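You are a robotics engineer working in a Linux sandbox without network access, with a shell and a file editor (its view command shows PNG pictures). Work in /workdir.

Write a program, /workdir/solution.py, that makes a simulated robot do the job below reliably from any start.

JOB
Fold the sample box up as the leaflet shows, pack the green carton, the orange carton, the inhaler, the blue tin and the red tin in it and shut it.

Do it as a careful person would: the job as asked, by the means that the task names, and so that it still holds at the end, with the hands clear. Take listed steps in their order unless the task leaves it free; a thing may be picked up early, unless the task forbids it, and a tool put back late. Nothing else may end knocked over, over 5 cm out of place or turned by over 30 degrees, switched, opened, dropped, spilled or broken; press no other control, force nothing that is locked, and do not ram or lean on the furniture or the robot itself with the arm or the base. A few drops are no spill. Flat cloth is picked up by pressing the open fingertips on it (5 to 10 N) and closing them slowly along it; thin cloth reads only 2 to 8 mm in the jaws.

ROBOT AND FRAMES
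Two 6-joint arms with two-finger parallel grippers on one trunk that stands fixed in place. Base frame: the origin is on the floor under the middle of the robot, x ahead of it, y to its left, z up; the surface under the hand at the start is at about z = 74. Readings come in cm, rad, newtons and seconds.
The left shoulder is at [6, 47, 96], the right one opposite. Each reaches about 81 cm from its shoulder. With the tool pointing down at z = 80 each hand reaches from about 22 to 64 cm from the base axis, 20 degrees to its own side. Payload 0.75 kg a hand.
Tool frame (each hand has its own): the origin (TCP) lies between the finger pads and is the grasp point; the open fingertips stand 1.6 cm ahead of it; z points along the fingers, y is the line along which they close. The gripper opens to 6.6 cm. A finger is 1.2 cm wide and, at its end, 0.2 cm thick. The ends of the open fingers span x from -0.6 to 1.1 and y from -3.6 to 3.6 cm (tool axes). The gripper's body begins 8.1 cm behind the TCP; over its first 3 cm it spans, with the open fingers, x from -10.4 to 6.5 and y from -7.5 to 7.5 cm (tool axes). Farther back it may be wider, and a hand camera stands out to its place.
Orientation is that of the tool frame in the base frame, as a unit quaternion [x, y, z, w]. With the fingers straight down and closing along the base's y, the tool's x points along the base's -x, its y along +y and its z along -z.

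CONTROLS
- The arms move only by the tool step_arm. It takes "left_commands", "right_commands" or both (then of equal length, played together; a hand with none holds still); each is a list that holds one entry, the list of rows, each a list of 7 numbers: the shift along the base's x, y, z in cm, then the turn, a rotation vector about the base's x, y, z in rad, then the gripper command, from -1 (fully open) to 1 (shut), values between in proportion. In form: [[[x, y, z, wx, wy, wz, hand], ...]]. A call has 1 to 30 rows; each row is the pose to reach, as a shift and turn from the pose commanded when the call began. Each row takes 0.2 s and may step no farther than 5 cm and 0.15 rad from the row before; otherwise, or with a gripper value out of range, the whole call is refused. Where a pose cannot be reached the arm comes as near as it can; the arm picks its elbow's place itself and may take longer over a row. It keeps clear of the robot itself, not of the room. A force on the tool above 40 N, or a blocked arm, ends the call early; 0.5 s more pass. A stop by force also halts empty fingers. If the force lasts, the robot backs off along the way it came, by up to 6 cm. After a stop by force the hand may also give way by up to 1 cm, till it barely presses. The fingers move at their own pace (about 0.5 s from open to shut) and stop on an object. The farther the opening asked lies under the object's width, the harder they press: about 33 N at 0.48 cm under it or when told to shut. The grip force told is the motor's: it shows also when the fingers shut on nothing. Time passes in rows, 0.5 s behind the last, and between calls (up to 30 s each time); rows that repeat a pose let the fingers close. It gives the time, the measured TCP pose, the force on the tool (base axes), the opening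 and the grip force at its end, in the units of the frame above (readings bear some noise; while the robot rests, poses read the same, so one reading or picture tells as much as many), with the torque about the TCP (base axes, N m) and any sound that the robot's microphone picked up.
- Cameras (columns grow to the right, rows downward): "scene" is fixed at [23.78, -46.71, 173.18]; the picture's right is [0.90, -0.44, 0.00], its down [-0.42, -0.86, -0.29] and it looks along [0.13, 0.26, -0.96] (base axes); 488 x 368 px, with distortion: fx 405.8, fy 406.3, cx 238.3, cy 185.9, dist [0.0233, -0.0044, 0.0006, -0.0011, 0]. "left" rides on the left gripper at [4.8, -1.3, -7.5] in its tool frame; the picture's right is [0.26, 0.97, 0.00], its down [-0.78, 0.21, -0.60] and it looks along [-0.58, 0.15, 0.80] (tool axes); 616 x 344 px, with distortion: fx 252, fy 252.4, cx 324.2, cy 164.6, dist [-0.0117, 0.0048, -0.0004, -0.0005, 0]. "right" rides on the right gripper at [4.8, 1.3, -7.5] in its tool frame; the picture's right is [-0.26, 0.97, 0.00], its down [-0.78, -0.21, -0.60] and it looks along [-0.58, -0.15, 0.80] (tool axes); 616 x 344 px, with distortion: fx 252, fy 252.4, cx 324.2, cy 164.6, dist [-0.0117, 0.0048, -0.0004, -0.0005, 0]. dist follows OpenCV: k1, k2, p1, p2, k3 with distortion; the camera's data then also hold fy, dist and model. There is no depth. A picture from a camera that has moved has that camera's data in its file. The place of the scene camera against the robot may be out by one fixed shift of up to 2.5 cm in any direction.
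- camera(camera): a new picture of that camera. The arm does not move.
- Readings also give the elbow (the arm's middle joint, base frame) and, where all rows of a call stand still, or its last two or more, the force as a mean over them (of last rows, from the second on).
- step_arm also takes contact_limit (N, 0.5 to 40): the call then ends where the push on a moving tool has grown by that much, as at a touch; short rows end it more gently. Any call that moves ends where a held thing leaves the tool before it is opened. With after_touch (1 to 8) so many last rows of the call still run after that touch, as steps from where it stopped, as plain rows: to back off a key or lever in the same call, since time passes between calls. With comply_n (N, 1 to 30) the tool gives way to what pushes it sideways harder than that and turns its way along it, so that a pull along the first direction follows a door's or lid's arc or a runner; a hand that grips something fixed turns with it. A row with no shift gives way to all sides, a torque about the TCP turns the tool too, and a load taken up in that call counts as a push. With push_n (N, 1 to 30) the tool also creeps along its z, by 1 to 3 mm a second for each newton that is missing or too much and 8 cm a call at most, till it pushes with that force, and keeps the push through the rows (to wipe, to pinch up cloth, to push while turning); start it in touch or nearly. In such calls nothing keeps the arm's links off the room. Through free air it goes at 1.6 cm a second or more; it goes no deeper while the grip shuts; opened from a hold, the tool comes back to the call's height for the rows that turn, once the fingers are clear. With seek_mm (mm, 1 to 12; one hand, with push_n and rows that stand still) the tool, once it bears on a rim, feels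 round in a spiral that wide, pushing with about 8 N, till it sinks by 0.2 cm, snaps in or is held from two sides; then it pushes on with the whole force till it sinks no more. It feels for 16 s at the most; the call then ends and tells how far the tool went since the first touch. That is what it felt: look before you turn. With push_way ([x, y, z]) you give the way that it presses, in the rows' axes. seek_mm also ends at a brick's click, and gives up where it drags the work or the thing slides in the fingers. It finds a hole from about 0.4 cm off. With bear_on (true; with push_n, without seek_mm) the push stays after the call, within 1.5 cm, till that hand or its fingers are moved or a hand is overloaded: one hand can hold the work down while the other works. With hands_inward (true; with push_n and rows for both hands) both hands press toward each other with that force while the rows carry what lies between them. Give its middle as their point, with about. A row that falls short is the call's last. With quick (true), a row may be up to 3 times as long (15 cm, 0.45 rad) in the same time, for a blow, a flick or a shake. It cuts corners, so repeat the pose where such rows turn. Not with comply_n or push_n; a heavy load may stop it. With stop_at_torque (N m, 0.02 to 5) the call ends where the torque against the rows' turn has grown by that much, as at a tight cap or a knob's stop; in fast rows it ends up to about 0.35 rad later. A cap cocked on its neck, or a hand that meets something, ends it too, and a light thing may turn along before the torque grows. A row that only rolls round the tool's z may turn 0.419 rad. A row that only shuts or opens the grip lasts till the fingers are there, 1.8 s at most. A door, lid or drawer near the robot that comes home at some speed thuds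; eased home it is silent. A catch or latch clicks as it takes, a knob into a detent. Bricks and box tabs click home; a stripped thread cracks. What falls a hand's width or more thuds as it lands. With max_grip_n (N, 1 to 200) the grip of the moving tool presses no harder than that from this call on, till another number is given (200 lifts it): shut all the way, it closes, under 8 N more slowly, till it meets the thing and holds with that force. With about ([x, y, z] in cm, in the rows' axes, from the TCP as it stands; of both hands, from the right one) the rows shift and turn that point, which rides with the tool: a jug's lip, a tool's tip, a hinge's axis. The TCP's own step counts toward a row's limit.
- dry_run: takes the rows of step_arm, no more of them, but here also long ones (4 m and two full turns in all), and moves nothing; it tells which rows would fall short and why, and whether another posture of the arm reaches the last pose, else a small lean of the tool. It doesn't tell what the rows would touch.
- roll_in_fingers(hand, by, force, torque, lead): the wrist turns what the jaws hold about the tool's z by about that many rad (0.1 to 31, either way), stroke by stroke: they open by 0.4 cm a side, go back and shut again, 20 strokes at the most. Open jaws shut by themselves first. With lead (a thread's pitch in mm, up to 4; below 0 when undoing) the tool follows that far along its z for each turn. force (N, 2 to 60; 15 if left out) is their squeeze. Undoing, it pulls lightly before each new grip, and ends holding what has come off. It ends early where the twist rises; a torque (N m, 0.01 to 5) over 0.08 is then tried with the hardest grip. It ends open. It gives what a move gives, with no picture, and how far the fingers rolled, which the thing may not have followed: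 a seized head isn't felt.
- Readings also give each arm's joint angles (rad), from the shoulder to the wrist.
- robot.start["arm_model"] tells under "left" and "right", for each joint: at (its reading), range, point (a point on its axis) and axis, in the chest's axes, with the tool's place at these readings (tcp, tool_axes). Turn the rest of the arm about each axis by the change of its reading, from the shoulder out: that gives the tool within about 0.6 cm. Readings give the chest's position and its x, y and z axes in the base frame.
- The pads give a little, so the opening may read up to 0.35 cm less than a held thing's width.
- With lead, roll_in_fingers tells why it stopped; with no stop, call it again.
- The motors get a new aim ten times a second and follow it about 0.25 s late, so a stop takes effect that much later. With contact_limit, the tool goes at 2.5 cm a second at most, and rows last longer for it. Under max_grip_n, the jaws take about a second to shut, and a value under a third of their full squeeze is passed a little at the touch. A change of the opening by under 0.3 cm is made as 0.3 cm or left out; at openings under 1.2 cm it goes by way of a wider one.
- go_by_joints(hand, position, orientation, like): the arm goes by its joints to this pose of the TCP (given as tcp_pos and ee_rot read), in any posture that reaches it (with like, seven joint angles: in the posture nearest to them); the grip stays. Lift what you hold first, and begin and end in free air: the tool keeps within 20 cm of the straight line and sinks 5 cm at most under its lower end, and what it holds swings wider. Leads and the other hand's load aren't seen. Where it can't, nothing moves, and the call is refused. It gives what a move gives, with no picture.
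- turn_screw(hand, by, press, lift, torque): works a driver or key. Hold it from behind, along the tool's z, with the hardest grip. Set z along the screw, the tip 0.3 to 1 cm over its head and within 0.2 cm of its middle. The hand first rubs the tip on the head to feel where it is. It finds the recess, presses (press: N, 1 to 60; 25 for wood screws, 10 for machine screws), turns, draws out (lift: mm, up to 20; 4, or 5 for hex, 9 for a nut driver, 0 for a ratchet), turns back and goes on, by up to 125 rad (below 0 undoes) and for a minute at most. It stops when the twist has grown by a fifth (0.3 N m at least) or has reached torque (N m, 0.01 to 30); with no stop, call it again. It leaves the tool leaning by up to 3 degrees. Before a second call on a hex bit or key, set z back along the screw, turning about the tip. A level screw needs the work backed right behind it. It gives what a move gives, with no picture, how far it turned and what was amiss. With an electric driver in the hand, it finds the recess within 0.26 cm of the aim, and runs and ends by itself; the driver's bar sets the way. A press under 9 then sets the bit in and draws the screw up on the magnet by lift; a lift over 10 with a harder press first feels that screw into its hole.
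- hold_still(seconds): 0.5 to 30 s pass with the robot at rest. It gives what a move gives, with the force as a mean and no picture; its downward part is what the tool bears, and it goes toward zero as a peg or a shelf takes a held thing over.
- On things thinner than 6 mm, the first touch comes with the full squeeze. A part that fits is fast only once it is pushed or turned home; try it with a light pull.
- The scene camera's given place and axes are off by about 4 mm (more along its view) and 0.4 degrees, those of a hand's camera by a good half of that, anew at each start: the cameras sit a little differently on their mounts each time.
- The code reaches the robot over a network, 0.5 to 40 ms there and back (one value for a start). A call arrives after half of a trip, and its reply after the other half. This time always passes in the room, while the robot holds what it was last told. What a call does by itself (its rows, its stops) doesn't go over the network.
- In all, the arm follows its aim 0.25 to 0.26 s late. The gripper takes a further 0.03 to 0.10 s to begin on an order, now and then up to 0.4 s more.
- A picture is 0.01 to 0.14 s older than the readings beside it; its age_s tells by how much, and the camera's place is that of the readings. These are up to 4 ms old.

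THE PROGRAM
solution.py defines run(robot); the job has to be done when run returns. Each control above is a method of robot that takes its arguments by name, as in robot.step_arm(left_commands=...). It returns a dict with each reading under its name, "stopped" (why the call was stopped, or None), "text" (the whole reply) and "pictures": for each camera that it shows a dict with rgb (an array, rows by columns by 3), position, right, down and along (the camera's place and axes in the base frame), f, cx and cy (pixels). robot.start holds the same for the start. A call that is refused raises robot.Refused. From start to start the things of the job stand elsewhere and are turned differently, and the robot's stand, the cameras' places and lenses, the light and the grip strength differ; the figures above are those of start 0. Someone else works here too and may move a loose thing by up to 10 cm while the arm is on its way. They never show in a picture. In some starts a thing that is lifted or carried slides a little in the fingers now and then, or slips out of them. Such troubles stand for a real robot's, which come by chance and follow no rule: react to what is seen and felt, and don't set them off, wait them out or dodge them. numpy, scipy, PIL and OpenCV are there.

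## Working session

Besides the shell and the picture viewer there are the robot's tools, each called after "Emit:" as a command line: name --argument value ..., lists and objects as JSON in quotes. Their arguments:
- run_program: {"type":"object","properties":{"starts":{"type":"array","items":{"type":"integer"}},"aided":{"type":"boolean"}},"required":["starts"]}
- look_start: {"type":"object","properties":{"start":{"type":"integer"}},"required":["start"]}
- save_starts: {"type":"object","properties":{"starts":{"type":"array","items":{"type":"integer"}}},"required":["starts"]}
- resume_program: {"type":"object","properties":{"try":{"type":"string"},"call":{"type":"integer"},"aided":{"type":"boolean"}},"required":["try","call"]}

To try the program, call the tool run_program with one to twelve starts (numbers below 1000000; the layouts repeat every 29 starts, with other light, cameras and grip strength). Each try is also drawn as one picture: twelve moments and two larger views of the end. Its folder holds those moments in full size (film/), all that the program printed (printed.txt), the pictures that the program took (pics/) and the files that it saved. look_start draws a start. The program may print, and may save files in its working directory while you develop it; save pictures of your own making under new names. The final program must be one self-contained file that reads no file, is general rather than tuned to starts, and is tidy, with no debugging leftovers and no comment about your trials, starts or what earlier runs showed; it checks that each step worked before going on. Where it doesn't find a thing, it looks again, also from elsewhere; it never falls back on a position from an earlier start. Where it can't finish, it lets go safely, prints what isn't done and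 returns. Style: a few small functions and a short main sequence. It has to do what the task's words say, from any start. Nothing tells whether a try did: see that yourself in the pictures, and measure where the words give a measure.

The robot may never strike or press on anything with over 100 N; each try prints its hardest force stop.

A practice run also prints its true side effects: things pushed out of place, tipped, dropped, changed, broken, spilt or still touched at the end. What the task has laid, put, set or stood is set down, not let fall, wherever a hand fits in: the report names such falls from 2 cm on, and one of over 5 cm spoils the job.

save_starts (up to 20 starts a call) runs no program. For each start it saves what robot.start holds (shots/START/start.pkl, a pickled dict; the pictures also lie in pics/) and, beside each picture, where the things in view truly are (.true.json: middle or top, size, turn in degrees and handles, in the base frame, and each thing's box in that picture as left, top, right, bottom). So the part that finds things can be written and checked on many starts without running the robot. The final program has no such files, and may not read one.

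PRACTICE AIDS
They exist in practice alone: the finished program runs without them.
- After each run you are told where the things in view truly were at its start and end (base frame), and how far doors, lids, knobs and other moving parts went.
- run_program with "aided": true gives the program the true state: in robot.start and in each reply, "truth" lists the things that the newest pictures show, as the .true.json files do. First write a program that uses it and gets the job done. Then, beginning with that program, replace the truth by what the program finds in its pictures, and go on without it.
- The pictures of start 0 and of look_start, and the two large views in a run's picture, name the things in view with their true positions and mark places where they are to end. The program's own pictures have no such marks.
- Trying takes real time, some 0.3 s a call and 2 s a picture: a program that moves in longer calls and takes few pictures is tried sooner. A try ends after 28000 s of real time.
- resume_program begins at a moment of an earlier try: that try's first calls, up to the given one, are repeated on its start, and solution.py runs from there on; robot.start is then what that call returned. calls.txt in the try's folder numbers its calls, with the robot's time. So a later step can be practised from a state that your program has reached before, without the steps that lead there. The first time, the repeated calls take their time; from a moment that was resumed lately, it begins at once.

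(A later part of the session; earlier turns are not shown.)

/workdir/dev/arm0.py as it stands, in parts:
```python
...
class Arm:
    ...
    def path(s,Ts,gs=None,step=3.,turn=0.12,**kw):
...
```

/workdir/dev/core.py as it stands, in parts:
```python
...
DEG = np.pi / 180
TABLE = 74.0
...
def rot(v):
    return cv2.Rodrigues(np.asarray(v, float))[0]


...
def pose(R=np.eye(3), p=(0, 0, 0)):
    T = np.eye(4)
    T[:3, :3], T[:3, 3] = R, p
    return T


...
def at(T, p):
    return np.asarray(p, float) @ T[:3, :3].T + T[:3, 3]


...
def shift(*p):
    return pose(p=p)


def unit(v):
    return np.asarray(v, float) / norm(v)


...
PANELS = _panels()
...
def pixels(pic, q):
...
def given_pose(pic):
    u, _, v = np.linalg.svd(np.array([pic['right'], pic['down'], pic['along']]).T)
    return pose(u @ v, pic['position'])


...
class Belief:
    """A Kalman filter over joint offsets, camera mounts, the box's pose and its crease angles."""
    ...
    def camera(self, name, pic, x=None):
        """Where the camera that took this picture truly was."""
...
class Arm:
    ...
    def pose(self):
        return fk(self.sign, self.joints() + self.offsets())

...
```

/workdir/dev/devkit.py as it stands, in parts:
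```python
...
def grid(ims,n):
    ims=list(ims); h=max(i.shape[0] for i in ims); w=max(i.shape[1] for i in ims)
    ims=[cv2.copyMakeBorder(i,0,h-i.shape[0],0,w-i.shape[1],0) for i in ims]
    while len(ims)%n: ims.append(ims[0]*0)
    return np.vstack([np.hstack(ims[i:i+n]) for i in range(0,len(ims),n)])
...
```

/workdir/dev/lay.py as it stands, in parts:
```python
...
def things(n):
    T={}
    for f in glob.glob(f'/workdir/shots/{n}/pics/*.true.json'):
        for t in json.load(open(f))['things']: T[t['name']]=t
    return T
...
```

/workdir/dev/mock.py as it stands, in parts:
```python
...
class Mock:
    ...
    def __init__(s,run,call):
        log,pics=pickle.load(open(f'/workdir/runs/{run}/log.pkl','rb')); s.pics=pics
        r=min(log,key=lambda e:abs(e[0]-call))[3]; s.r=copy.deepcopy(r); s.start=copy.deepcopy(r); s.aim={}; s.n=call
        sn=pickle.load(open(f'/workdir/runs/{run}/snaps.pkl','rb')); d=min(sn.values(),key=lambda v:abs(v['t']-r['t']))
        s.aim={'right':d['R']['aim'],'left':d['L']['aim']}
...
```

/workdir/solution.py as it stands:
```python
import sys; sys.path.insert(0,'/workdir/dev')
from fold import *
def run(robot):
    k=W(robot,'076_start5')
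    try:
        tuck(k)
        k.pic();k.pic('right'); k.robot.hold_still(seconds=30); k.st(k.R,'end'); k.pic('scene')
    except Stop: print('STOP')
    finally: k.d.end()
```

View /workdir/m.png

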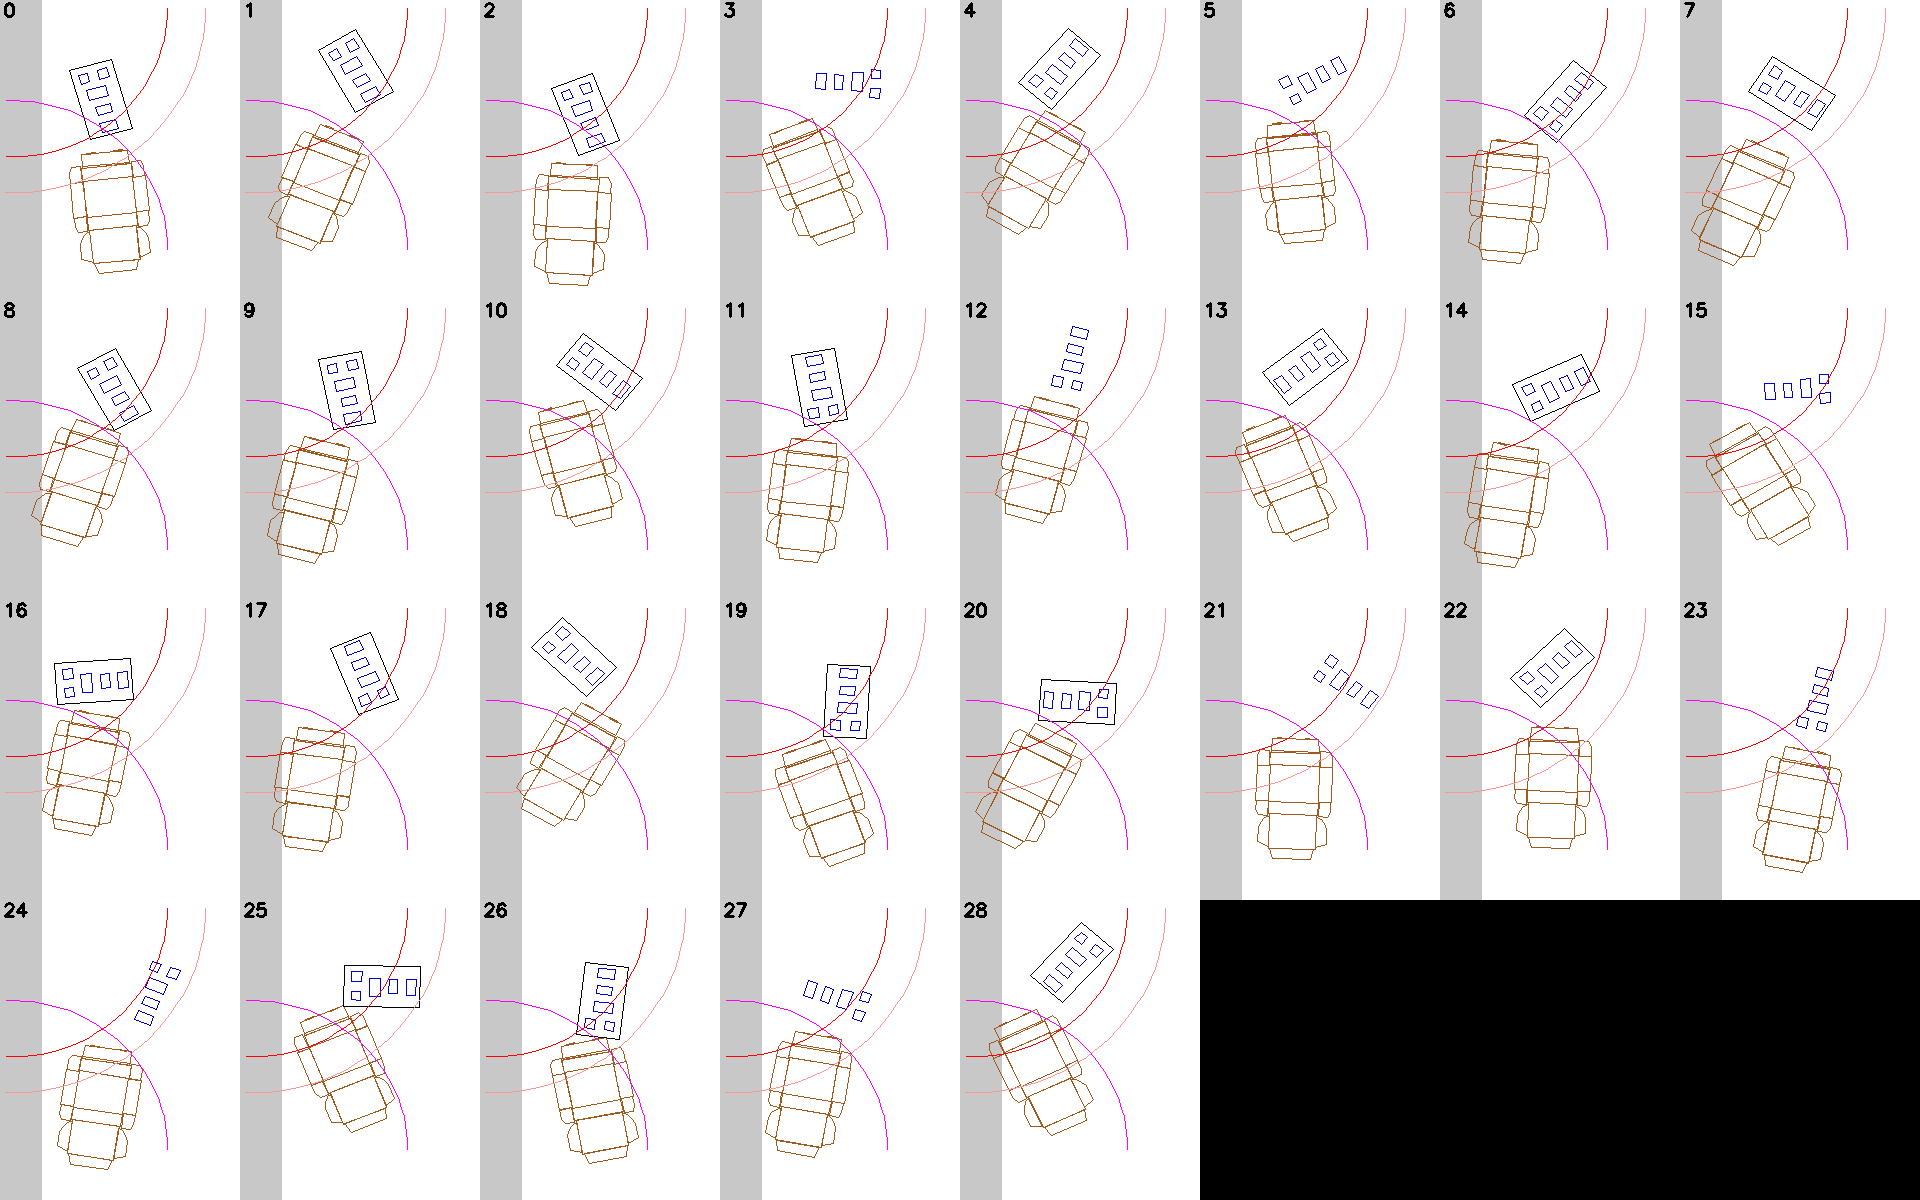

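```bash
cd /workdir; ls shots/0/pics; python - <<'E'
import sys; sys.path.insert(0,'dev')
from devkit import *
import glob
ims=[]
for n in range(40):
    im=cv2.imread(glob.glob(f'shots/{n}/pics/*scene.png')[0]); cv2.putText(im,str(n),(4,20),0,0.7,(255,0,255),2); ims.append(cv2.resize(im,None,fx=0.8,fy=0.8,interpolation=cv2.INTER_AREA))
cv2.imwrite('a.png',grid(ims[:20],5)); cv2.imwrite('b.png',grid(ims[20:],5))
E
```

```text
000_left.json
000_left.png
000_left.true.json
000_right.json
000_right.png
000_right.true.json
000_scene.json
000_scene.png
000_scene.true.json
```

View /workdir/a.png

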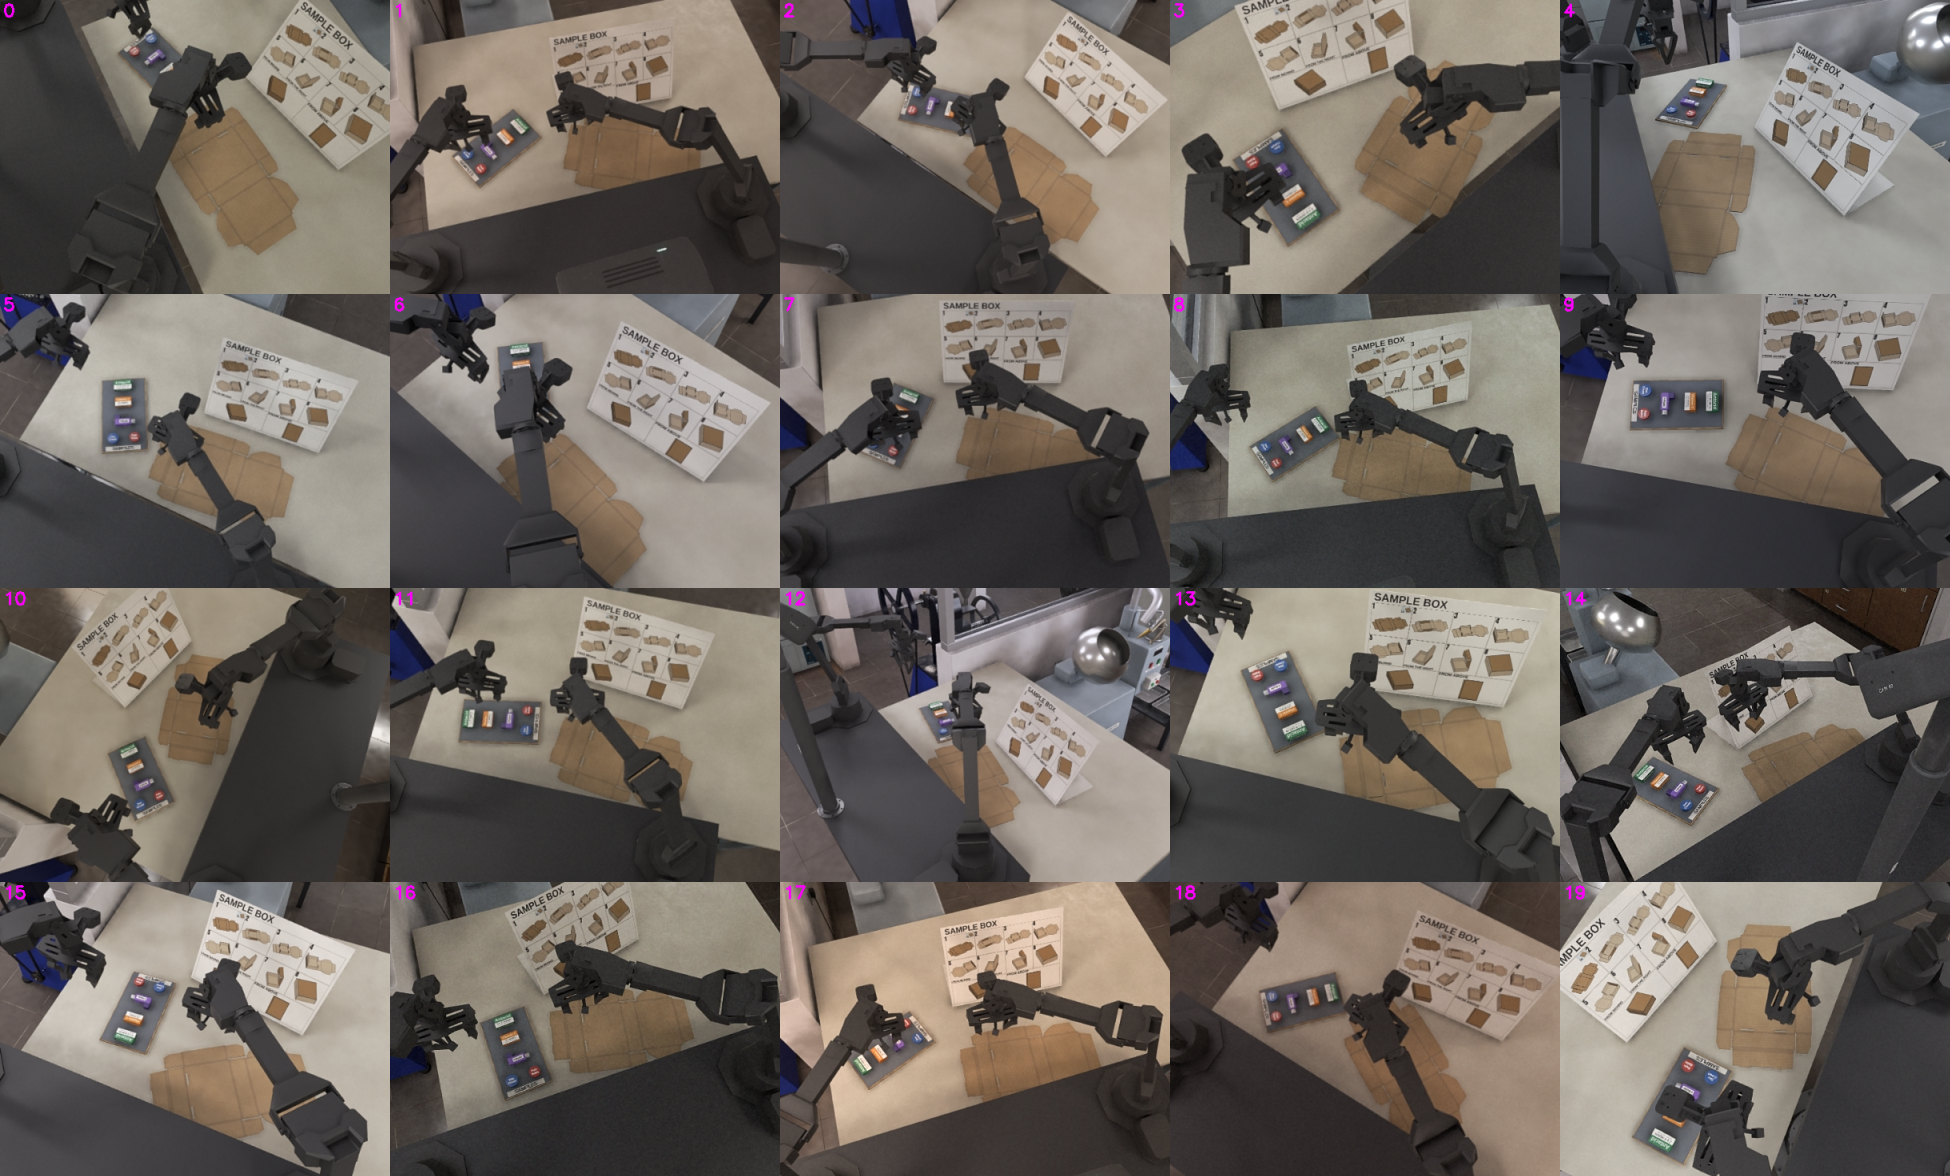

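View /workdir/b.png

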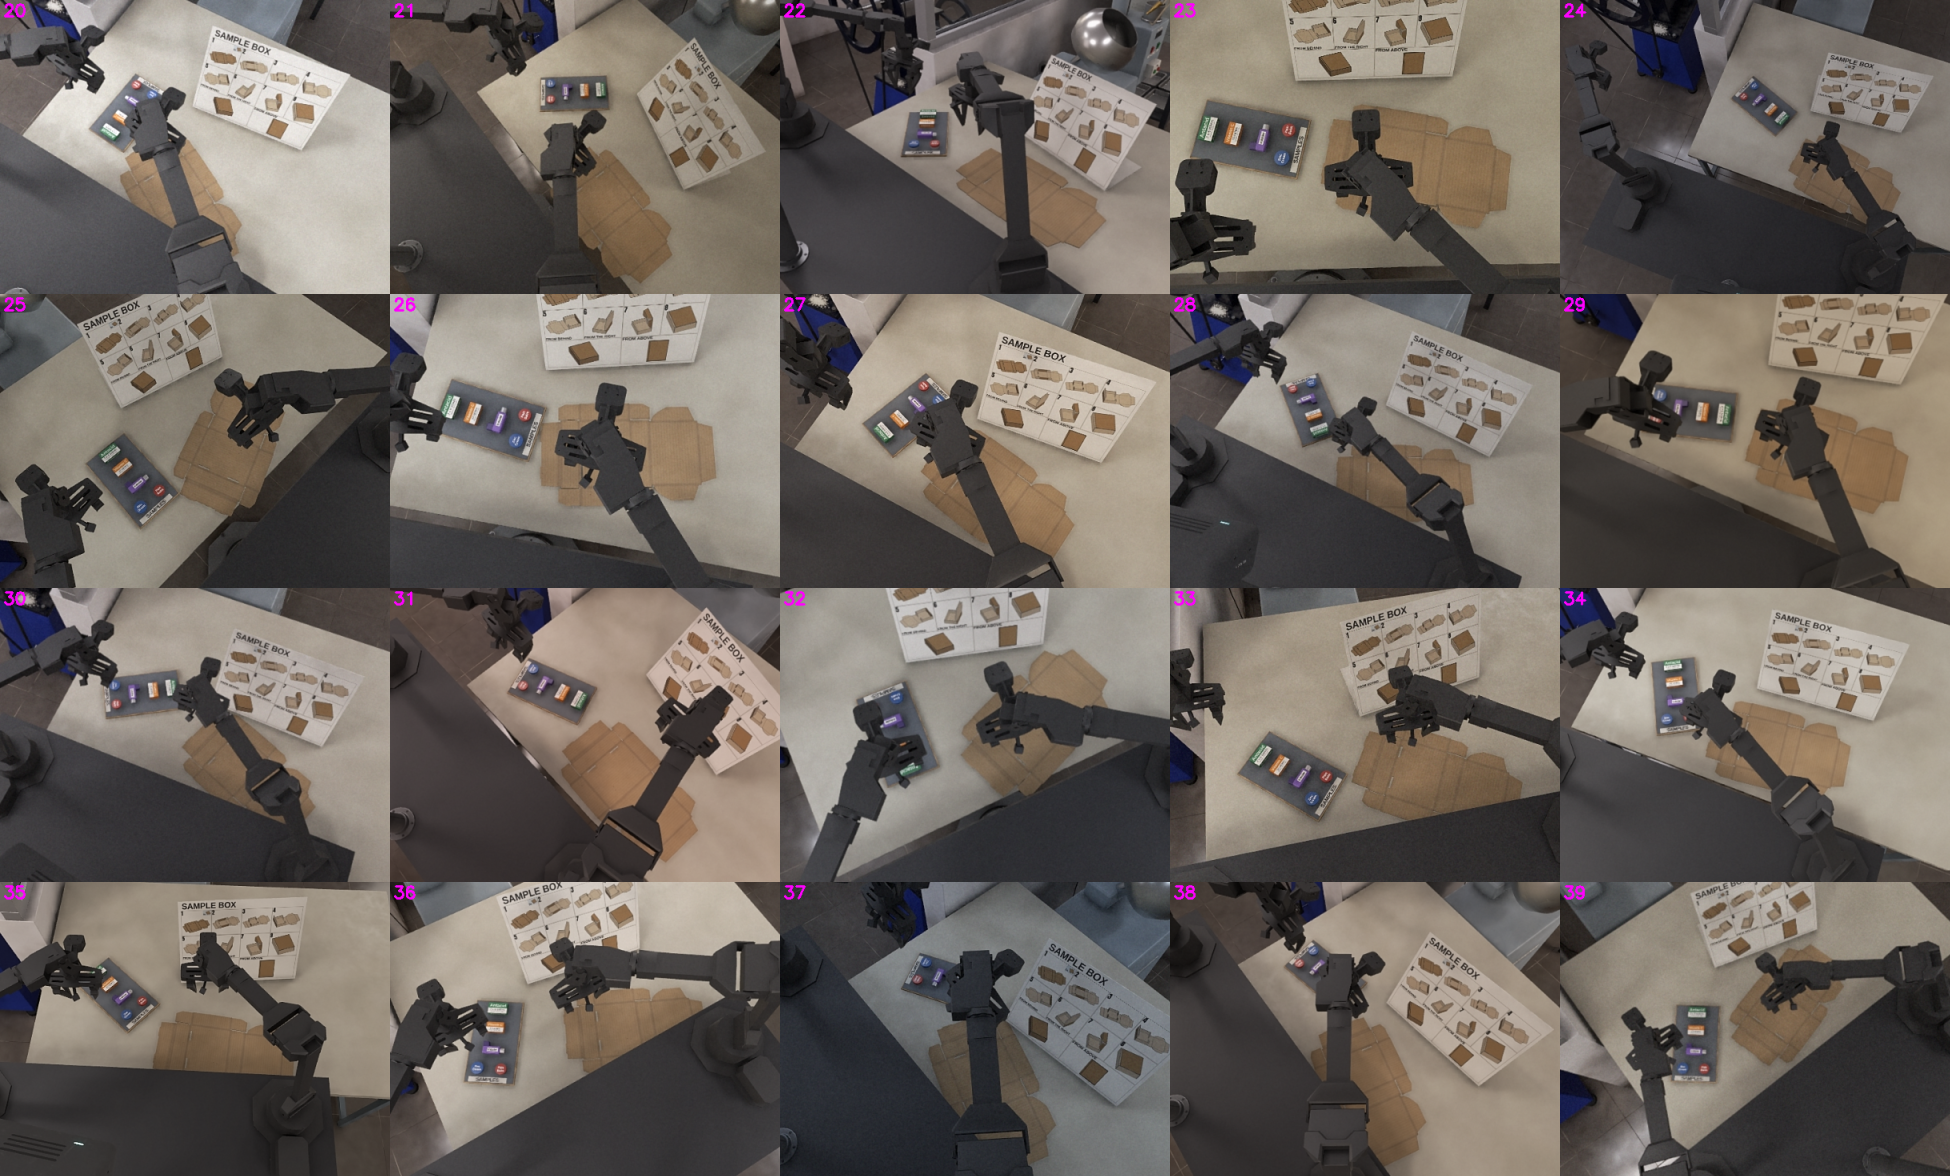

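```bash
cd /workdir; for r in 055 058 059 060; do echo == $r; sed -n '3,$p' runs/${r}_start5/solution.py; done; for r in 055 058 059 060; do echo == $r; cut -c1-170 runs/${r}_start5/log.txt | grep -v "^  !  *[0-9]*  \[''\]" | tail -32; done
```

```text
== 055
def run(robot):
    k=W(robot,'054_start5')
    try:
        carry(k,pose(rot(Z*10*DEG),(36,-24,74)))
        vfold(k); k.pic('scene')
        fwall(k); k.pic('scene'); k.pic()
        roll(k,[(9.8,10,30,6.6),(9.2,7.9,30,6.6),(7.4,7.3,30,6.6),(5.4,6.6,20,6.6),(5.0,6.2,20,6.6),(5.0,6.2,20,6.6),(7.4,7.5,10,6.6),(8,10,0,6.6)])
        tuck(k)
        k.pic('right'); k.pic()
    except Stop: print('STOP')
    finally: k.d.end()
== 058
def run(robot):
    k=W(robot,'057_start5')
    try:
        roll2(k)
        k.pic('left'); k.pic('scene')
    except Stop: print('STOP')
    finally: k.d.end()
== 059
def run(robot):
    k=W(robot,'058_start5')
    try:
        L=k.L; C0=shift(0,-7.16,0)@crease('front',0); C=k.tr()@C0
        side=pick_side(L,lambda s:[S(C,s,p,6.6,0) for p in (-45,0)])
        def H(p,w,z,wc=None): return S(C,side,p,w,7.3-w*np.cos(p*DEG),z),(w if wc is None else wc)
        def go(label,*way,tries=2,**kw):
            ok=L.follow(*way,speed=6,tries=tries,**kw); k.st(L,label,C0); need(ok)
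        go('a',H(-4,3.9,1.4)); go('b',H(0,3.6,0.65)); go('c',H(0,2.6,0.6))
        go('shut',H(0,1.9,0.6,0),tries=1,rest=8,max_grip_n=200)
        for i in range(3):
            w=L.opening()
            if w<1.15: break
            go('shear',H(-12,w-0.2,0.85,0),tries=1,rest=3)
            w=L.opening()
            go('back',H(0,w-0.1,0.65,0),tries=1,rest=3)
        L.width=L.opening(); go('open',3.2,tries=1); go('up',shift(0,0,7)@L.goal)
        k.pic('left'); k.pic('scene')
    except Stop: print('STOP')
    finally: k.d.end()
== 060
def run(robot):
    k=W(robot,'059_start5')
    try:
        L=k.L; C0=shift(0,-7.16,0)@crease('front',0); C=k.tr()@C0
        side=pick_side(L,lambda s:[S(C,s,p,6.6,0) for p in (-45,0)])
        def H(p,w,z,wc=None): return S(C,side,p,w,7.3-w*np.cos(p*DEG),z),(w if wc is None else wc)
        def go(label,*way,tries=2,**kw):
            ok=L.follow(*way,speed=6,tries=tries,**kw); k.st(L,label,C0); print({a:b for a,b in L.reading.items() if not a.startswith(('left','right','chest','truth','text','pictures'))}); need(ok)
        for i in range(3):
            w=L.opening()
            go('shear',H(-10,w-0.1,0.75,0),tries=1,rest=3)
            w=L.opening()
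            go('back',H(2,w-0.1,0.55,0),tries=1,rest=3)
        L.width=L.opening(); go('open',3.2,tries=1); go('up',shift(0,0,7)@L.goal)
        k.pic('left'); k.pic('scene')
    except Stop: print('STOP')
    finally: k.d.end()
== 055
226 t306 open (0.6 -0.8 3.0) (7.2 -0.9 3.1) w6.58 g0 F(-14 8 2) [35.4, -15.2, 74.2] -6  
228 t309 edge (-1.7 0.1 0.6) (4.8 0.1 0.2) w6.60 g1 F(16 -7 4) [35.4, -15.2, 74.2] -6  
229 t316 caught (-1.5 -0.0 0.4) (4.7 0.1 0.4) w6.28 g10 F(10 -6 17) [35.4, -15.2, 74.1] -6  top=12 inner=4
230 t319 stroke (-0.1 -0.1 0.6) (3.1 -0.1 4.1) w4.75 g10 F(3 -1 16) [35.3, -16.0, 74.1] -5  top=49 inner=16
232 t322 open (-0.2 -0.4 2.0) (6.4 -0.4 2.1) w6.60 g0 F(-11 6 2) [35.3, -15.8, 74.2] -6  top=22 inner=4
234 t324 edge (-2.3 0.1 0.6) (4.3 0.1 0.2) w6.60 g0 F(16 -9 6) [35.3, -15.8, 74.2] -6  
235 t327 caught (-1.9 0.0 0.4) (4.0 0.1 0.3) w5.86 g2 F(12 -6 17) [35.3, -15.9, 74.1] -6  top=27 inner=6
236 t331 stroke (-0.5 -0.0 0.6) (-0.3 -0.0 0.8) w0.29 g11 F(-3 1 14) [35.2, -16.4, 74.1] -5  top=122 inner=11 FFE=79 NFE=79
  ! 238 stopped in row 1 (right hand): the held thing left the tool; the commanded pose  []
239 t335 open (-0.8 0.1 2.6) (5.8 0.4 2.7) w6.60 g0 F(-13 6 3) [35.2, -15.6, 74.1] -7  top=64 inner=5 FFE=70 NFE=76 NBE=69
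241 t339 around (-3.9 -0.2 0.5) (0.6 -0.2 3.5) w5.36 g0 F(4 -3 9) [35.2, -15.5, 74.2] -7  top=89 inner=7
242 t342 half (-3.8 -0.3 0.5) (-1.7 -0.2 2.9) w3.26 g0 F(6 -4 14) [35.0, -15.6, 74.2] -8  top=116 inner=11 FFE=72
243 t345 fourbar (-3.7 -0.3 0.5) (-2.6 -0.3 1.9) w1.76 g0 F(4 -2 21) [35.0, -15.6, 74.2] -8  top=141 FFE=90 NFE=90
245 t348 open (-3.6 -0.1 1.6) (3.0 -0.1 1.6) w6.57 g0 F(-10 5 2) [34.9, -15.8, 74.2] -8  top=78 inner=6 FFE=70 NS=82 NFE=77
249 t353 edge (-1.4 0.4 0.5) (5.2 0.3 0.1) w6.60 g1 F(13 -7 6) [34.9, -15.8, 74.2] -8  
250 t355 caught (-0.9 0.2 0.4) (5.1 0.2 0.3) w6.06 g7 F(10 -5 15) [34.8, -15.9, 74.1] -8  front=2 top=89
251 t359 stroke (0.3 0.0 0.6) (3.5 0.0 4.0) w4.63 g10 F(3 1 19) [34.7, -16.8, 74.1] -7  front=44 top=95 inner=2 FS=77 FFE=75 NS=80
253 t362 open (0.5 -0.1 2.2) (7.0 -0.3 2.2) w6.57 g0 F(-9 5 2) [34.7, -16.7, 74.2] -7  front=17 top=79 inner=6 FFE=70
255 t364 edge (-2.0 0.4 0.6) (4.6 0.3 0.1) w6.60 g0 F(11 -7 4) [34.7, -16.7, 74.2] -7  
256 t366 caught (-1.7 0.3 0.3) (4.4 0.3 0.2) w6.08 g7 F(10 -5 15) [34.7, -16.8, 74.1] -7  front=21
257 t370 stroke (-0.0 0.4 0.5) (2.0 0.4 2.6) w2.92 g9 F(1 2 16) [34.5, -17.8, 74.1] -7  front=93 top=59 inner=4 FS=79 FFE=110 NFE=112
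259 t373 open (-0.0 -0.2 1.6) (6.5 -0.2 1.6) w6.58 g0 F(-9 5 2) [34.4, -17.8, 74.2] -7  front=44 top=64 FS=81 FFE=77 NS=81 NFE=78
262 t376 roll (10.0 0.1 10.2) (15.7 0.1 13.5) w6.58 g0 F(9 -6 -4) [34.4, -17.8, 74.2] -7  
263 t377 roll (9.3 0.1 7.9) (15.0 0.1 11.2) w6.58 g0 F(1 -1 4) [34.4, -17.8, 74.2] -7  front=39 top=73 FFE=75 NFE=77
264 t378 roll (7.8 0.1 7.6) (13.4 0.1 10.9) w6.57 g0 F(8 -6 -3) [34.5, -17.9, 74.2] -7  front=43 top=84 inner=5 FS=79
265 t379 roll (6.3 0.1 6.9) (12.4 0.0 9.2) w6.57 g0 F(-6 5 4) [34.4, -18.3, 74.1] -7  front=51 top=92 inner=6 FFE=82 NS=80 NFE=81
266 t379 roll (5.9 0.1 6.5) (12.1 0.1 8.8) w6.55 g0 F(1 -1 6) [34.4, -18.3, 74.1] -7  front=56 top=93 FS=80 FFE=91 NS=81 NFE=89
267 t380 roll (5.9 0.1 6.5) (12.0 0.1 8.8) w6.55 g0 F(1 -0 7) [34.4, -18.3, 74.1] -7  
268 t381 roll (7.9 0.1 7.4) (14.4 0.1 8.6) w6.58 g0 F(-8 5 1) [34.4, -18.3, 74.1] -7  front=47 top=80 FFE=78 NFE=79
269 t382 roll (8.5 0.1 9.9) (15.1 0.1 9.9) w6.58 g0 F(-9 5 0) [34.4, -18.3, 74.1] -7  
  ! 270  ['right hand out of reach, approached as far as the arm can: row 9 (row 9: joint 5 at its end (1 is at the shoulder); short by 1.4 cm and 0.14 rad)']
STOP
== 058
resumed at 268
270 t399 around (5.6 0.0 6.4) (10.5 0.1 2.0) w6.60 g0 F(6 3 5) [29.7, -6.7, 74.1] 0  front=43 top=64 inner=4 FS=83 FFE=80 FBE=70 NS=81 NFE=77
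273 t402 push (3.8 -0.3 7.8) (8.7 -0.2 3.4) w6.60 g0 F(4 -1 -3) [29.7, -6.7, 74.1] 0  front=66 FS=80 FFE=84 NS=78 NFE=83
275 t404 push (2.7 -0.2 8.4) (7.4 -0.1 3.8) w6.60 g0 F(10 2 4) [29.7, -6.7, 74.1] 0  front=86 FFE=98 NFE=101
277 t406 over (3.4 0.1 7.9) (7.3 0.1 3.7) w5.66 g0 F(1 -1 3) [29.7, -6.7, 74.1] 0  front=88 top=61 FS=82 NS=80
280 t409 160 (2.8 0.1 6.7) (7.2 0.1 3.5) w5.43 g2 F(9 5 8) [29.7, -6.8, 74.1] 0  front=91 top=64 inner=6 FS=84 FFE=100 NS=82 NFE=103
283 t411 175 (2.4 0.0 5.9) (7.1 -0.0 3.4) w5.40 g0 F(3 -0 8) [29.7, -6.8, 74.1] 0  inner=17 FFE=105 NS=84 NFE=105
286 t414 190 (2.4 -0.0 4.9) (7.2 -0.1 3.0) w5.11 g2 F(3 3 18) [29.7, -6.8, 74.1] 0  top=56 inner=41 FS=85 FFE=103 NS=85 NFE=104
289 t417 205 (3.6 0.2 2.4) (7.9 0.2 1.3) w4.45 g1 F(3 2 -0) [29.7, -6.8, 74.1] 0  front=87 top=79 inner=57 FS=88 FFE=89 NS=88 NFE=89
292 t420 220 (3.6 0.1 2.5) (7.3 0.1 1.9) w3.74 g1 F(10 5 1) [29.7, -6.8, 74.1] 0  top=86 inner=49
295 t422 240 (4.7 -0.1 1.7) (7.2 -0.1 1.6) w2.47 g4 F(15 7 6) [29.7, -6.8, 74.1] 0  front=89 top=97 inner=58 FS=90 NS=90
298 t425 255 (5.1 -0.2 1.6) (7.2 -0.2 1.6) w2.13 g26 F(1 -3 14) [29.7, -6.8, 74.1] 0  top=96 inner=64
299 t427 270 (5.2 -0.2 1.6) (7.2 -0.2 1.6) w2.05 g24 F(-8 -7 4) [29.7, -6.8, 74.1] 0  top=93 inner=68
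300 t428 open (4.6 0.3 1.3) (7.6 0.4 1.3) w3.07 g1 F(-7 -5 2) [29.7, -6.8, 74.1] 0  top=97 inner=58
303 t431 up (5.0 0.2 8.2) (8.1 0.2 8.2) w3.06 g0 F(2 1 -5) [29.7, -6.9, 74.1] 0  front=52 top=76 inner=34 FS=86 FFE=84 NS=86 NFE=84
== 059
resumed at 292
294 t421 a (3.6 -0.3 1.5) (7.3 -0.2 1.3) w3.74 g1 F(10 4 3) [29.7, -6.8, 74.1] 0  front=88 top=90 inner=52 FFE=90 FBE=70 NS=89 NFE=90 NBE=65
295 t423 b (3.8 -0.1 0.6) (7.3 -0.1 0.6) w3.48 g1 F(10 4 3) [29.7, -6.8, 74.1] 0  top=94 inner=54
  ! 296 stopped in row 2 (left hand): the held thing left the tool; the commanded pose i []
  ! 297 stopped in row 2 (left hand): the held thing left the tool; the commanded pose i []
299 t428 c (4.7 -0.1 0.9) (7.3 -0.1 0.9) w2.56 g3 F(0 1 -8) [29.7, -6.8, 74.1] 0  top=97 inner=62
300 t432 shut (5.3 -0.1 1.0) (7.3 -0.1 1.0) w1.92 g22 F(-3 -1 -2) [29.7, -6.9, 74.2] 0  top=83 inner=83
301 t433 shear (5.7 -0.1 1.3) (7.2 -0.1 0.9) w1.59 g27 F(-8 -5 0) [29.7, -6.9, 74.1] 0  front=89 top=76 inner=93
302 t435 back (5.7 -0.1 1.1) (7.2 -0.1 1.0) w1.56 g27 F(14 6 5) [29.7, -6.9, 74.1] 0  
303 t436 shear (6.0 -0.2 1.1) (7.3 -0.2 0.8) w1.33 g26 F(-10 -7 -1) [29.7, -6.9, 74.1] -1  top=70 inner=106
304 t438 back (6.1 -0.2 0.9) (7.3 -0.2 0.9) w1.13 g21 F(14 7 9) [29.7, -6.9, 74.1] 0  
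305 t439 open (5.0 0.3 0.4) (8.2 0.3 0.3) w3.22 g0 F(5 3 3) [29.7, -6.9, 74.1] 0  
307 t441 up (5.0 0.1 7.8) (8.2 0.1 7.7) w3.22 g0 F(-3 -2 -5) [29.7, -6.9, 74.1] 0  
== 060
resumed at 304
305 t439 shear (6.0 0.2 0.2) (7.2 0.2 0.0) w1.22 g27 F(-17 -8 -3) [29.6, -6.8, 74.1] 0  front=90 top=70 inner=108 FS=90 FBE=70 NS=89 NBE=65
{'stopped': None, 't': 439.1}
  ! 306  ['heard: click, click']
306 t441 back (6.4 0.1 0.2) (7.3 0.1 0.2) w0.86 g27 F(14 8 4) [29.4, -6.7, 74.1] 0  top=79 inner=101
{'stopped': None, 't': 440.6, 'heard': 'click, click'}
307 t442 shear (6.0 0.1 0.3) (7.2 0.1 0.1) w1.14 g27 F(-16 -8 -9) [29.4, -6.7, 74.1] 0  inner=100
{'stopped': None, 't': 442.1}
308 t444 back (6.4 0.2 0.3) (7.3 0.2 0.3) w0.83 g27 F(16 9 0) [29.6, -6.8, 74.2] -1  top=81
{'stopped': None, 't': 443.7}
309 t445 shear (6.1 0.2 0.4) (7.2 0.2 0.2) w1.13 g27 F(-18 -8 -12) [29.6, -6.8, 74.1] -1  inner=98
{'stopped': None, 't': 445.2}
310 t447 back (6.3 0.2 0.8) (7.2 0.2 0.8) w0.83 g27 F(14 9 -1) [29.7, -6.7, 74.3] -1 tilt 1  back=2
{'stopped': None, 't': 446.7}
311 t448 open (4.6 -0.7 1.3) (7.9 -0.7 1.3) w3.25 g0 F(11 6 1) [29.6, -6.8, 74.1] -1  inner=97 back=0
{'stopped': None, 't': 447.8}
313 t450 up (4.9 -0.7 8.3) (8.1 -0.7 8.4) w3.25 g0 F(-14 -7 -3) [29.6, -6.8, 74.1] -1  
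{'stopped': None, 't': 450.2}
```

```bash
cd /workdir; cat > dev/c1.py <<'E'
import sys; sys.path.insert(0,'/workdir/dev')
from devkit import *
from lay import things
def plan(pic,C,z=TABLE,res=0.25,x0=5,y0=-70,n=(320,480)):
    g=np.stack(np.meshgrid(x0+res*np.arange(n[0]),y0+res*np.arange(n[1])),-1)
    q=at(inv(C),np.dstack([g,np.full(g.shape[:2],z)])); px=pixels(pic,q).astype(np.float32); px[q[...,2]<1]=-9
    return cv2.remap(pic['rgb'],px[...,0],px[...,1],cv2.INTER_LINEAR)
if __name__=='__main__':
  for n in range(40):
    s=pickle.load(open(f'shots/{n}/start.pkl','rb')); b=things(n)['sample box']; B=pose(rot(Z*(b['yaw']-180)*DEG),b['centre'])
    M=np.zeros((480,320),np.uint8)
    for p in PANELS.values(): cv2.fillConvexPoly(M,((at(B,np.c_[np.array(p[3]),np.zeros(len(p[3]))])[:,:2]-(5,-70))*4).round().astype(np.int32),1)
    I=cv2.erode(M,np.ones((25,25)))>0; O=(cv2.dilate(M,np.ones((61,61)))>0)&(cv2.dilate(M,np.ones((31,31)))==0)
    out=''
    for c in ('scene','right','left'):
        pic=s['pictures'][c]; m=plan(pic,given_pose(pic)).astype(float)+6; br=np.log(m[...,0]/m[...,2]); v=m.max(2); ok=v>90
        f=lambda K:'%.2f/%3d'%(np.median(br[K&ok]),np.median(v[K&ok])) if (K&ok).sum()>200 else '   -    '
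        d=(v<85)&(v>7)
        out+=' | %s %s dark %.2f %d'%(f(I),f(O),np.percentile(br[d],80),np.percentile(v[d],70))
    print('%2d'%n,out)
E
python dev/c1.py
```

```text
 0  | 0.47/140 0.16/154 dark 0.09 63 | 0.45/141 0.15/154 dark 0.13 43 | 0.51/166 0.21/166 dark 0.19 56
 1  | 0.53/127 0.23/156 dark 0.15 60 | 0.43/142 0.13/183 dark 0.12 51 | 0.39/119 0.10/149 dark 0.06 42
 2  | 0.49/159 0.17/177 dark 0.09 66 | 0.47/155 0.16/171 dark 0.15 57 | 0.50/143 0.19/146 dark 0.16 53
 3  | 0.47/134 0.18/163 dark 0.09 62 | 0.44/147 0.14/161 dark 0.12 45 |    -     0.17/159 dark 0.12 47
 4  | 0.32/130 0.02/166 dark -0.06 81 | 0.41/119 0.11/147 dark 0.08 43 | 0.38/117 0.09/133 dark 0.05 41
 5  | 0.39/148 0.08/166 dark -0.01 71 | 0.41/138 0.09/164 dark 0.07 45 |    -     0.01/181 dark -0.02 52
 6  | 0.40/132 0.09/167 dark -0.01 72 | 0.48/144 0.18/179 dark 0.16 53 |    -     0.13/156 dark 0.10 46
 7  | 0.44/113 0.13/146 dark 0.04 58 | 0.40/147 0.11/179 dark 0.08 57 | 0.48/122 0.18/151 dark 0.15 50
 8  | 0.41/125 0.11/141 dark 0.02 60 | 0.51/134 0.22/165 dark 0.19 54 |    -     0.23/162 dark 0.20 51
 9  | 0.37/128 0.07/146 dark -0.02 62 | 0.29/152 -0.01/169 dark -0.05 53 |    -     0.03/151 dark -0.02 49
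10  | 0.50/126 0.21/146 dark 0.14 56 | 0.24/116 -0.04/146 dark -0.09 51 |    -     0.10/130 dark 0.13 52
11  | 0.47/128 0.18/155 dark 0.08 61 | 0.47/147 0.18/176 dark 0.15 52 |    -     0.19/146 dark 0.16 46
12  | 0.43/144 0.11/172 dark 0.05 80 | 0.50/161 0.16/192 dark 0.15 61 | 0.47/162 0.09/168 dark 0.08 61
13  | 0.45/151 0.13/178 dark 0.05 63 | 0.48/151 0.17/168 dark 0.13 56 |    -        -     dark 0.11 52
14  | 0.41/118 0.11/160 dark 0.03 59 | 0.39/116 0.10/148 dark 0.07 42 |    -     0.02/138 dark 0.00 42
15  | 0.44/161 0.11/189 dark 0.04 73 | 0.48/163 0.14/182 dark 0.15 53 |    -     0.24/199 dark 0.23 60
16  | 0.47/124 0.17/119 dark 0.09 53 | 0.49/110 0.18/132 dark 0.17 38 | 0.47/132 0.18/150 dark 0.13 45
17  | 0.60/154 0.30/195 dark 0.22 71 | 0.54/121 0.24/150 dark 0.25 43 |    -     0.17/152 dark 0.14 45
18  | 0.56/127 0.27/148 dark 0.18 57 | 0.52/135 0.22/170 dark 0.19 48 |    -     0.16/139 dark 0.09 44
19  | 0.42/160 0.11/178 dark 0.04 65 | 0.42/149 0.11/165 dark 0.08 52 | 0.50/178 0.17/182 dark 0.17 57
20  | 0.30/138 0.07/196 dark 0.02 79 | 0.49/149 0.16/178 dark 0.16 50 |    -     0.16/179 dark 0.15 52
21  | 0.52/130 0.22/142 dark 0.13 73 | 0.60/135 0.30/162 dark 0.27 47 | 0.51/120 0.21/156 dark 0.19 46
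22  | 0.44/136 0.14/151 dark 0.03 65 | 0.44/134 0.14/150 dark 0.12 43 | 0.41/130 0.12/161 dark 0.07 47
23  | 0.51/145 0.21/158 dark 0.15 64 | 0.53/185 0.22/204 dark 0.20 66 | 0.51/153 0.20/158 dark 0.17 50
24  | 0.41/117 0.11/137 dark 0.11 54 | 0.42/147 0.12/166 dark 0.09 47 |    -        -     dark 0.04 56
25  | 0.44/127 0.15/140 dark 0.16 56 | 0.45/122 0.15/131 dark 0.13 39 |    -     0.13/146 dark 0.09 45
26  | 0.41/160 0.11/167 dark 0.03 67 | 0.41/169 0.10/179 dark 0.05 56 | 0.50/153 -0.32/125 dark 0.14 49
27  | 0.52/154 0.20/173 dark 0.11 68 | 0.47/154 0.14/186 dark 0.14 50 | 0.53/160 0.20/189 dark 0.19 55
28  | 0.43/118 0.13/146 dark 0.02 64 | 0.48/163 0.17/188 dark 0.13 55 |    -     0.20/157 dark 0.14 51
29  | 0.58/144 0.28/161 dark 0.20 63 | 0.40/136 0.11/147 dark 0.07 48 | 0.56/147 0.27/163 dark 0.23 50
30  | 0.43/129 0.13/164 dark 0.04 60 | 0.49/123 0.17/156 dark 0.15 45 | 0.46/126 0.16/156 dark 0.13 43
31  | 0.56/158 0.24/176 dark 0.16 68 | 0.47/147 0.16/164 dark 0.16 52 | 0.51/171 0.19/181 dark 0.16 55
32  | 0.37/129 0.07/160 dark -0.02 61 | 0.38/118 0.08/137 dark 0.05 38 | 0.42/114 0.13/140 dark 0.11 40
33  | 0.47/133 0.18/154 dark 0.10 59 | 0.53/136 0.24/161 dark 0.23 50 |    -     0.17/172 dark 0.13 53
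34  | 0.46/159 0.15/168 dark 0.05 70 | 0.52/158 0.20/181 dark 0.18 54 | 0.56/146 0.23/179 dark 0.22 53
35  | 0.48/119 0.19/152 dark 0.11 57 | 0.43/126 0.14/152 dark 0.10 52 |    -     0.14/149 dark 0.10 45
36  | 0.46/139 0.15/165 dark 0.07 68 | 0.37/100 0.05/125 dark 0.04 43 |    -     0.11/155 dark 0.07 50
37  | 0.27/ 96 -0.03/120 dark -0.07 60 | 0.32/109 0.02/134 dark -0.03 43 | 0.32/125 0.01/143 dark -0.02 44
38  | 0.50/126 0.20/157 dark 0.12 69 | 0.51/118 0.22/151 dark 0.20 45 | 0.57/143 0.28/164 dark 0.26 50
39  | 0.45/125 0.16/139 dark 0.07 56 | 0.48/139 0.19/164 dark 0.16 48 |    -     0.19/144 dark 0.13 48
```

```bash
cd /workdir; cat > dev/c2.py <<'E'
import sys; sys.path.insert(0,'/workdir/dev')
from devkit import *
ims=[]
for run in ('074_start5','076_start5'):
  log,pics=pickle.load(open(f'runs/{run}/log.pkl','rb')); sn=pickle.load(open(f'runs/{run}/snaps.pkl','rb')); b=Belief(); b.x=sn[max(sn)]['x']
  for n,cam,pic,tr in pics:
    l=[t for t in tr if 'leaflet' in t['name']]
    if l: print(n,cam,l[0])
    if cam=='scene' and len(ims)<1:
        F=pose(rot(Z*4*DEG),(67.1,-26.5,74))@shift(-9.65,0,0); up=unit((19.3,0,26.5))
        a,s=np.meshgrid(np.arange(24,-24,-0.05),np.arange(36,-3,-0.05)); P=at(F,a[...,None]*Y+s[...,None]*up)
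        px=pixels(pic,at(inv(b.camera(cam,pic)),P)).astype(np.float32); im=cv2.remap(pic['rgb'][...,::-1].copy(),px[...,0],px[...,1],cv2.INTER_CUBIC)
        for v in range(-20,21,5): cv2.putText(im,str(v),(int((24-v)*20)-8,775),0,0.5,(0,0,255),1); im[:,int((24-v)*20),2]=255
        for v in range(0,36,5): cv2.putText(im,str(v),(2,int((36-v)*20)+4),0,0.5,(0,0,255),1); im[int((36-v)*20),:,2]=255
        ims.append(im)
cv2.imwrite('a.png',ims[0])
E
python dev/c2.py
```

```text
506 scene {'name': 'sample box leaflet', 'centre': [67.1, -26.5, 87.3], 'size': [42.0, 19.3, 26.5], 'yaw': -86.0, 'tilt': 0, 'foot_top_z': [74.0, 100.5]}
```

View /workdir/a.png

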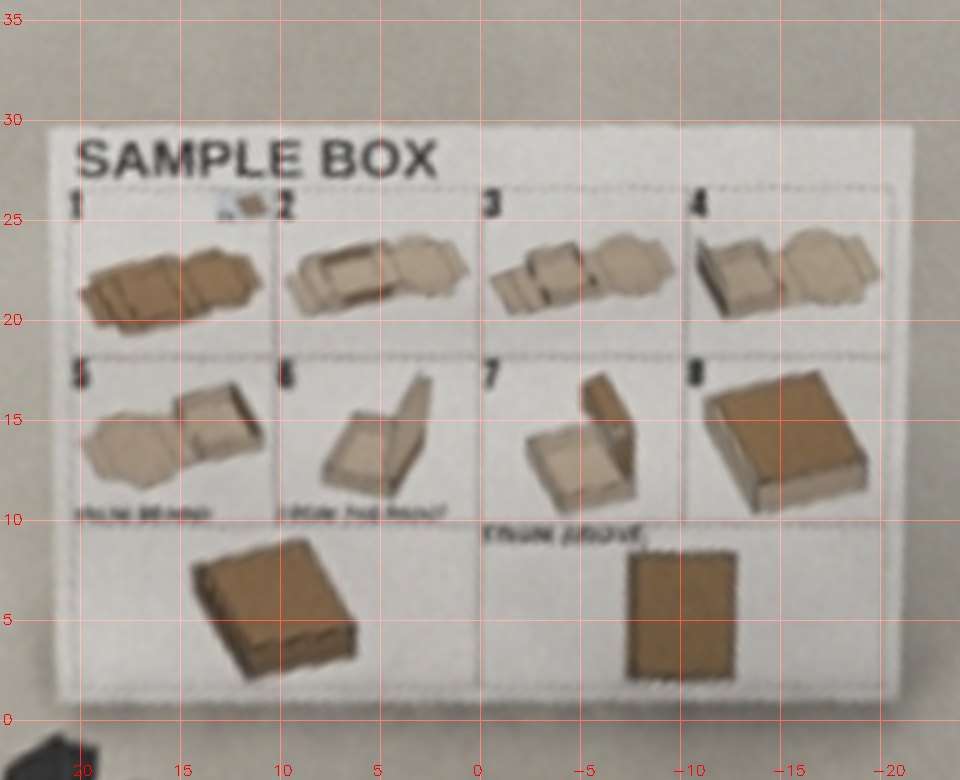

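```bash
cd /workdir; cat > dev/c2.py <<'E'
import sys; sys.path.insert(0,'/workdir/dev')
from devkit import *
run='076_start5'
log,pics=pickle.load(open(f'runs/{run}/log.pkl','rb')); sn=pickle.load(open(f'runs/{run}/snaps.pkl','rb')); b=Belief(); b.x=sn[max(sn)]['x']
n,cam,pic,tr=pics[-1]; C=b.camera(cam,pic)
def back(a,s):
    F=pose(rot(Z*4*DEG),(67.1,-26.5,74))@shift(-9.65,0,0); return at(F,a*Y+s*unit((19.3,0,26.5)))
cor=[back((480-x)/20,(720-y)/20) for x,y in ((49,128),(914,126),(900,702),(58,701))]
q=at(inv(C),cor); ok,r,t=cv2.solvePnP(np.array([(21,29.7,0),(-21,29.7,0),(-21,0,0),(21,0,0.)]),q[:,:2]/q[:,2:],np.eye(3),None)
T=C@pose(rot(r.ravel()),t.ravel()); print(T, np.arcsin(T[2,1])/DEG)
a,s=np.meshgrid(np.arange(21,-21,-0.1),np.arange(29.7,0,-0.1)); P=at(T,np.dstack([a,s,0*a]))
px=pixels(pic,at(inv(C),P)).astype(np.float32); im=cv2.remap(pic['rgb'],px[...,0],px[...,1],cv2.INTER_CUBIC).astype(float)+6
br=cv2.GaussianBlur(np.log(im[...,0]/im[...,2]),(0,0),2); print(np.median(br))
N,lab,st_,cen=cv2.connectedComponentsWithStats((br>np.median(br)+0.08).astype(np.uint8))
for i in range(1,N):
    m=lab==i
    if m.sum()>500: print('%.1f %.1f %.1f %.1f br %.2f'%(a[m].mean(),s[m].mean(),2*a[m].std(),2*s[m].std(),np.median(br[m])))
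E
python dev/c2.py
```

```text
[[ -0.07   0.51   0.86  57.72]
 [  1.     0.04   0.06 -27.09]
 [  0.     0.86  -0.51  75.5 ]
 [  0.     0.     0.     1.  ]] 59.11394601921443
0.04366975047752053
-15.0 22.2 4.5 2.0 br 0.21
5.2 22.2 4.4 1.8 br 0.21
-5.0 22.2 4.5 1.7 br 0.20
15.3 21.4 4.6 2.1 br 0.41
-15.1 13.6 3.8 3.6 br 0.40
-5.4 13.1 2.6 3.4 br 0.23
4.9 13.3 2.6 2.7 br 0.21
15.1 13.8 4.5 2.3 br 0.22
10.1 4.9 4.0 3.7 br 0.46
-10.0 4.5 3.2 4.0 br 0.49
```

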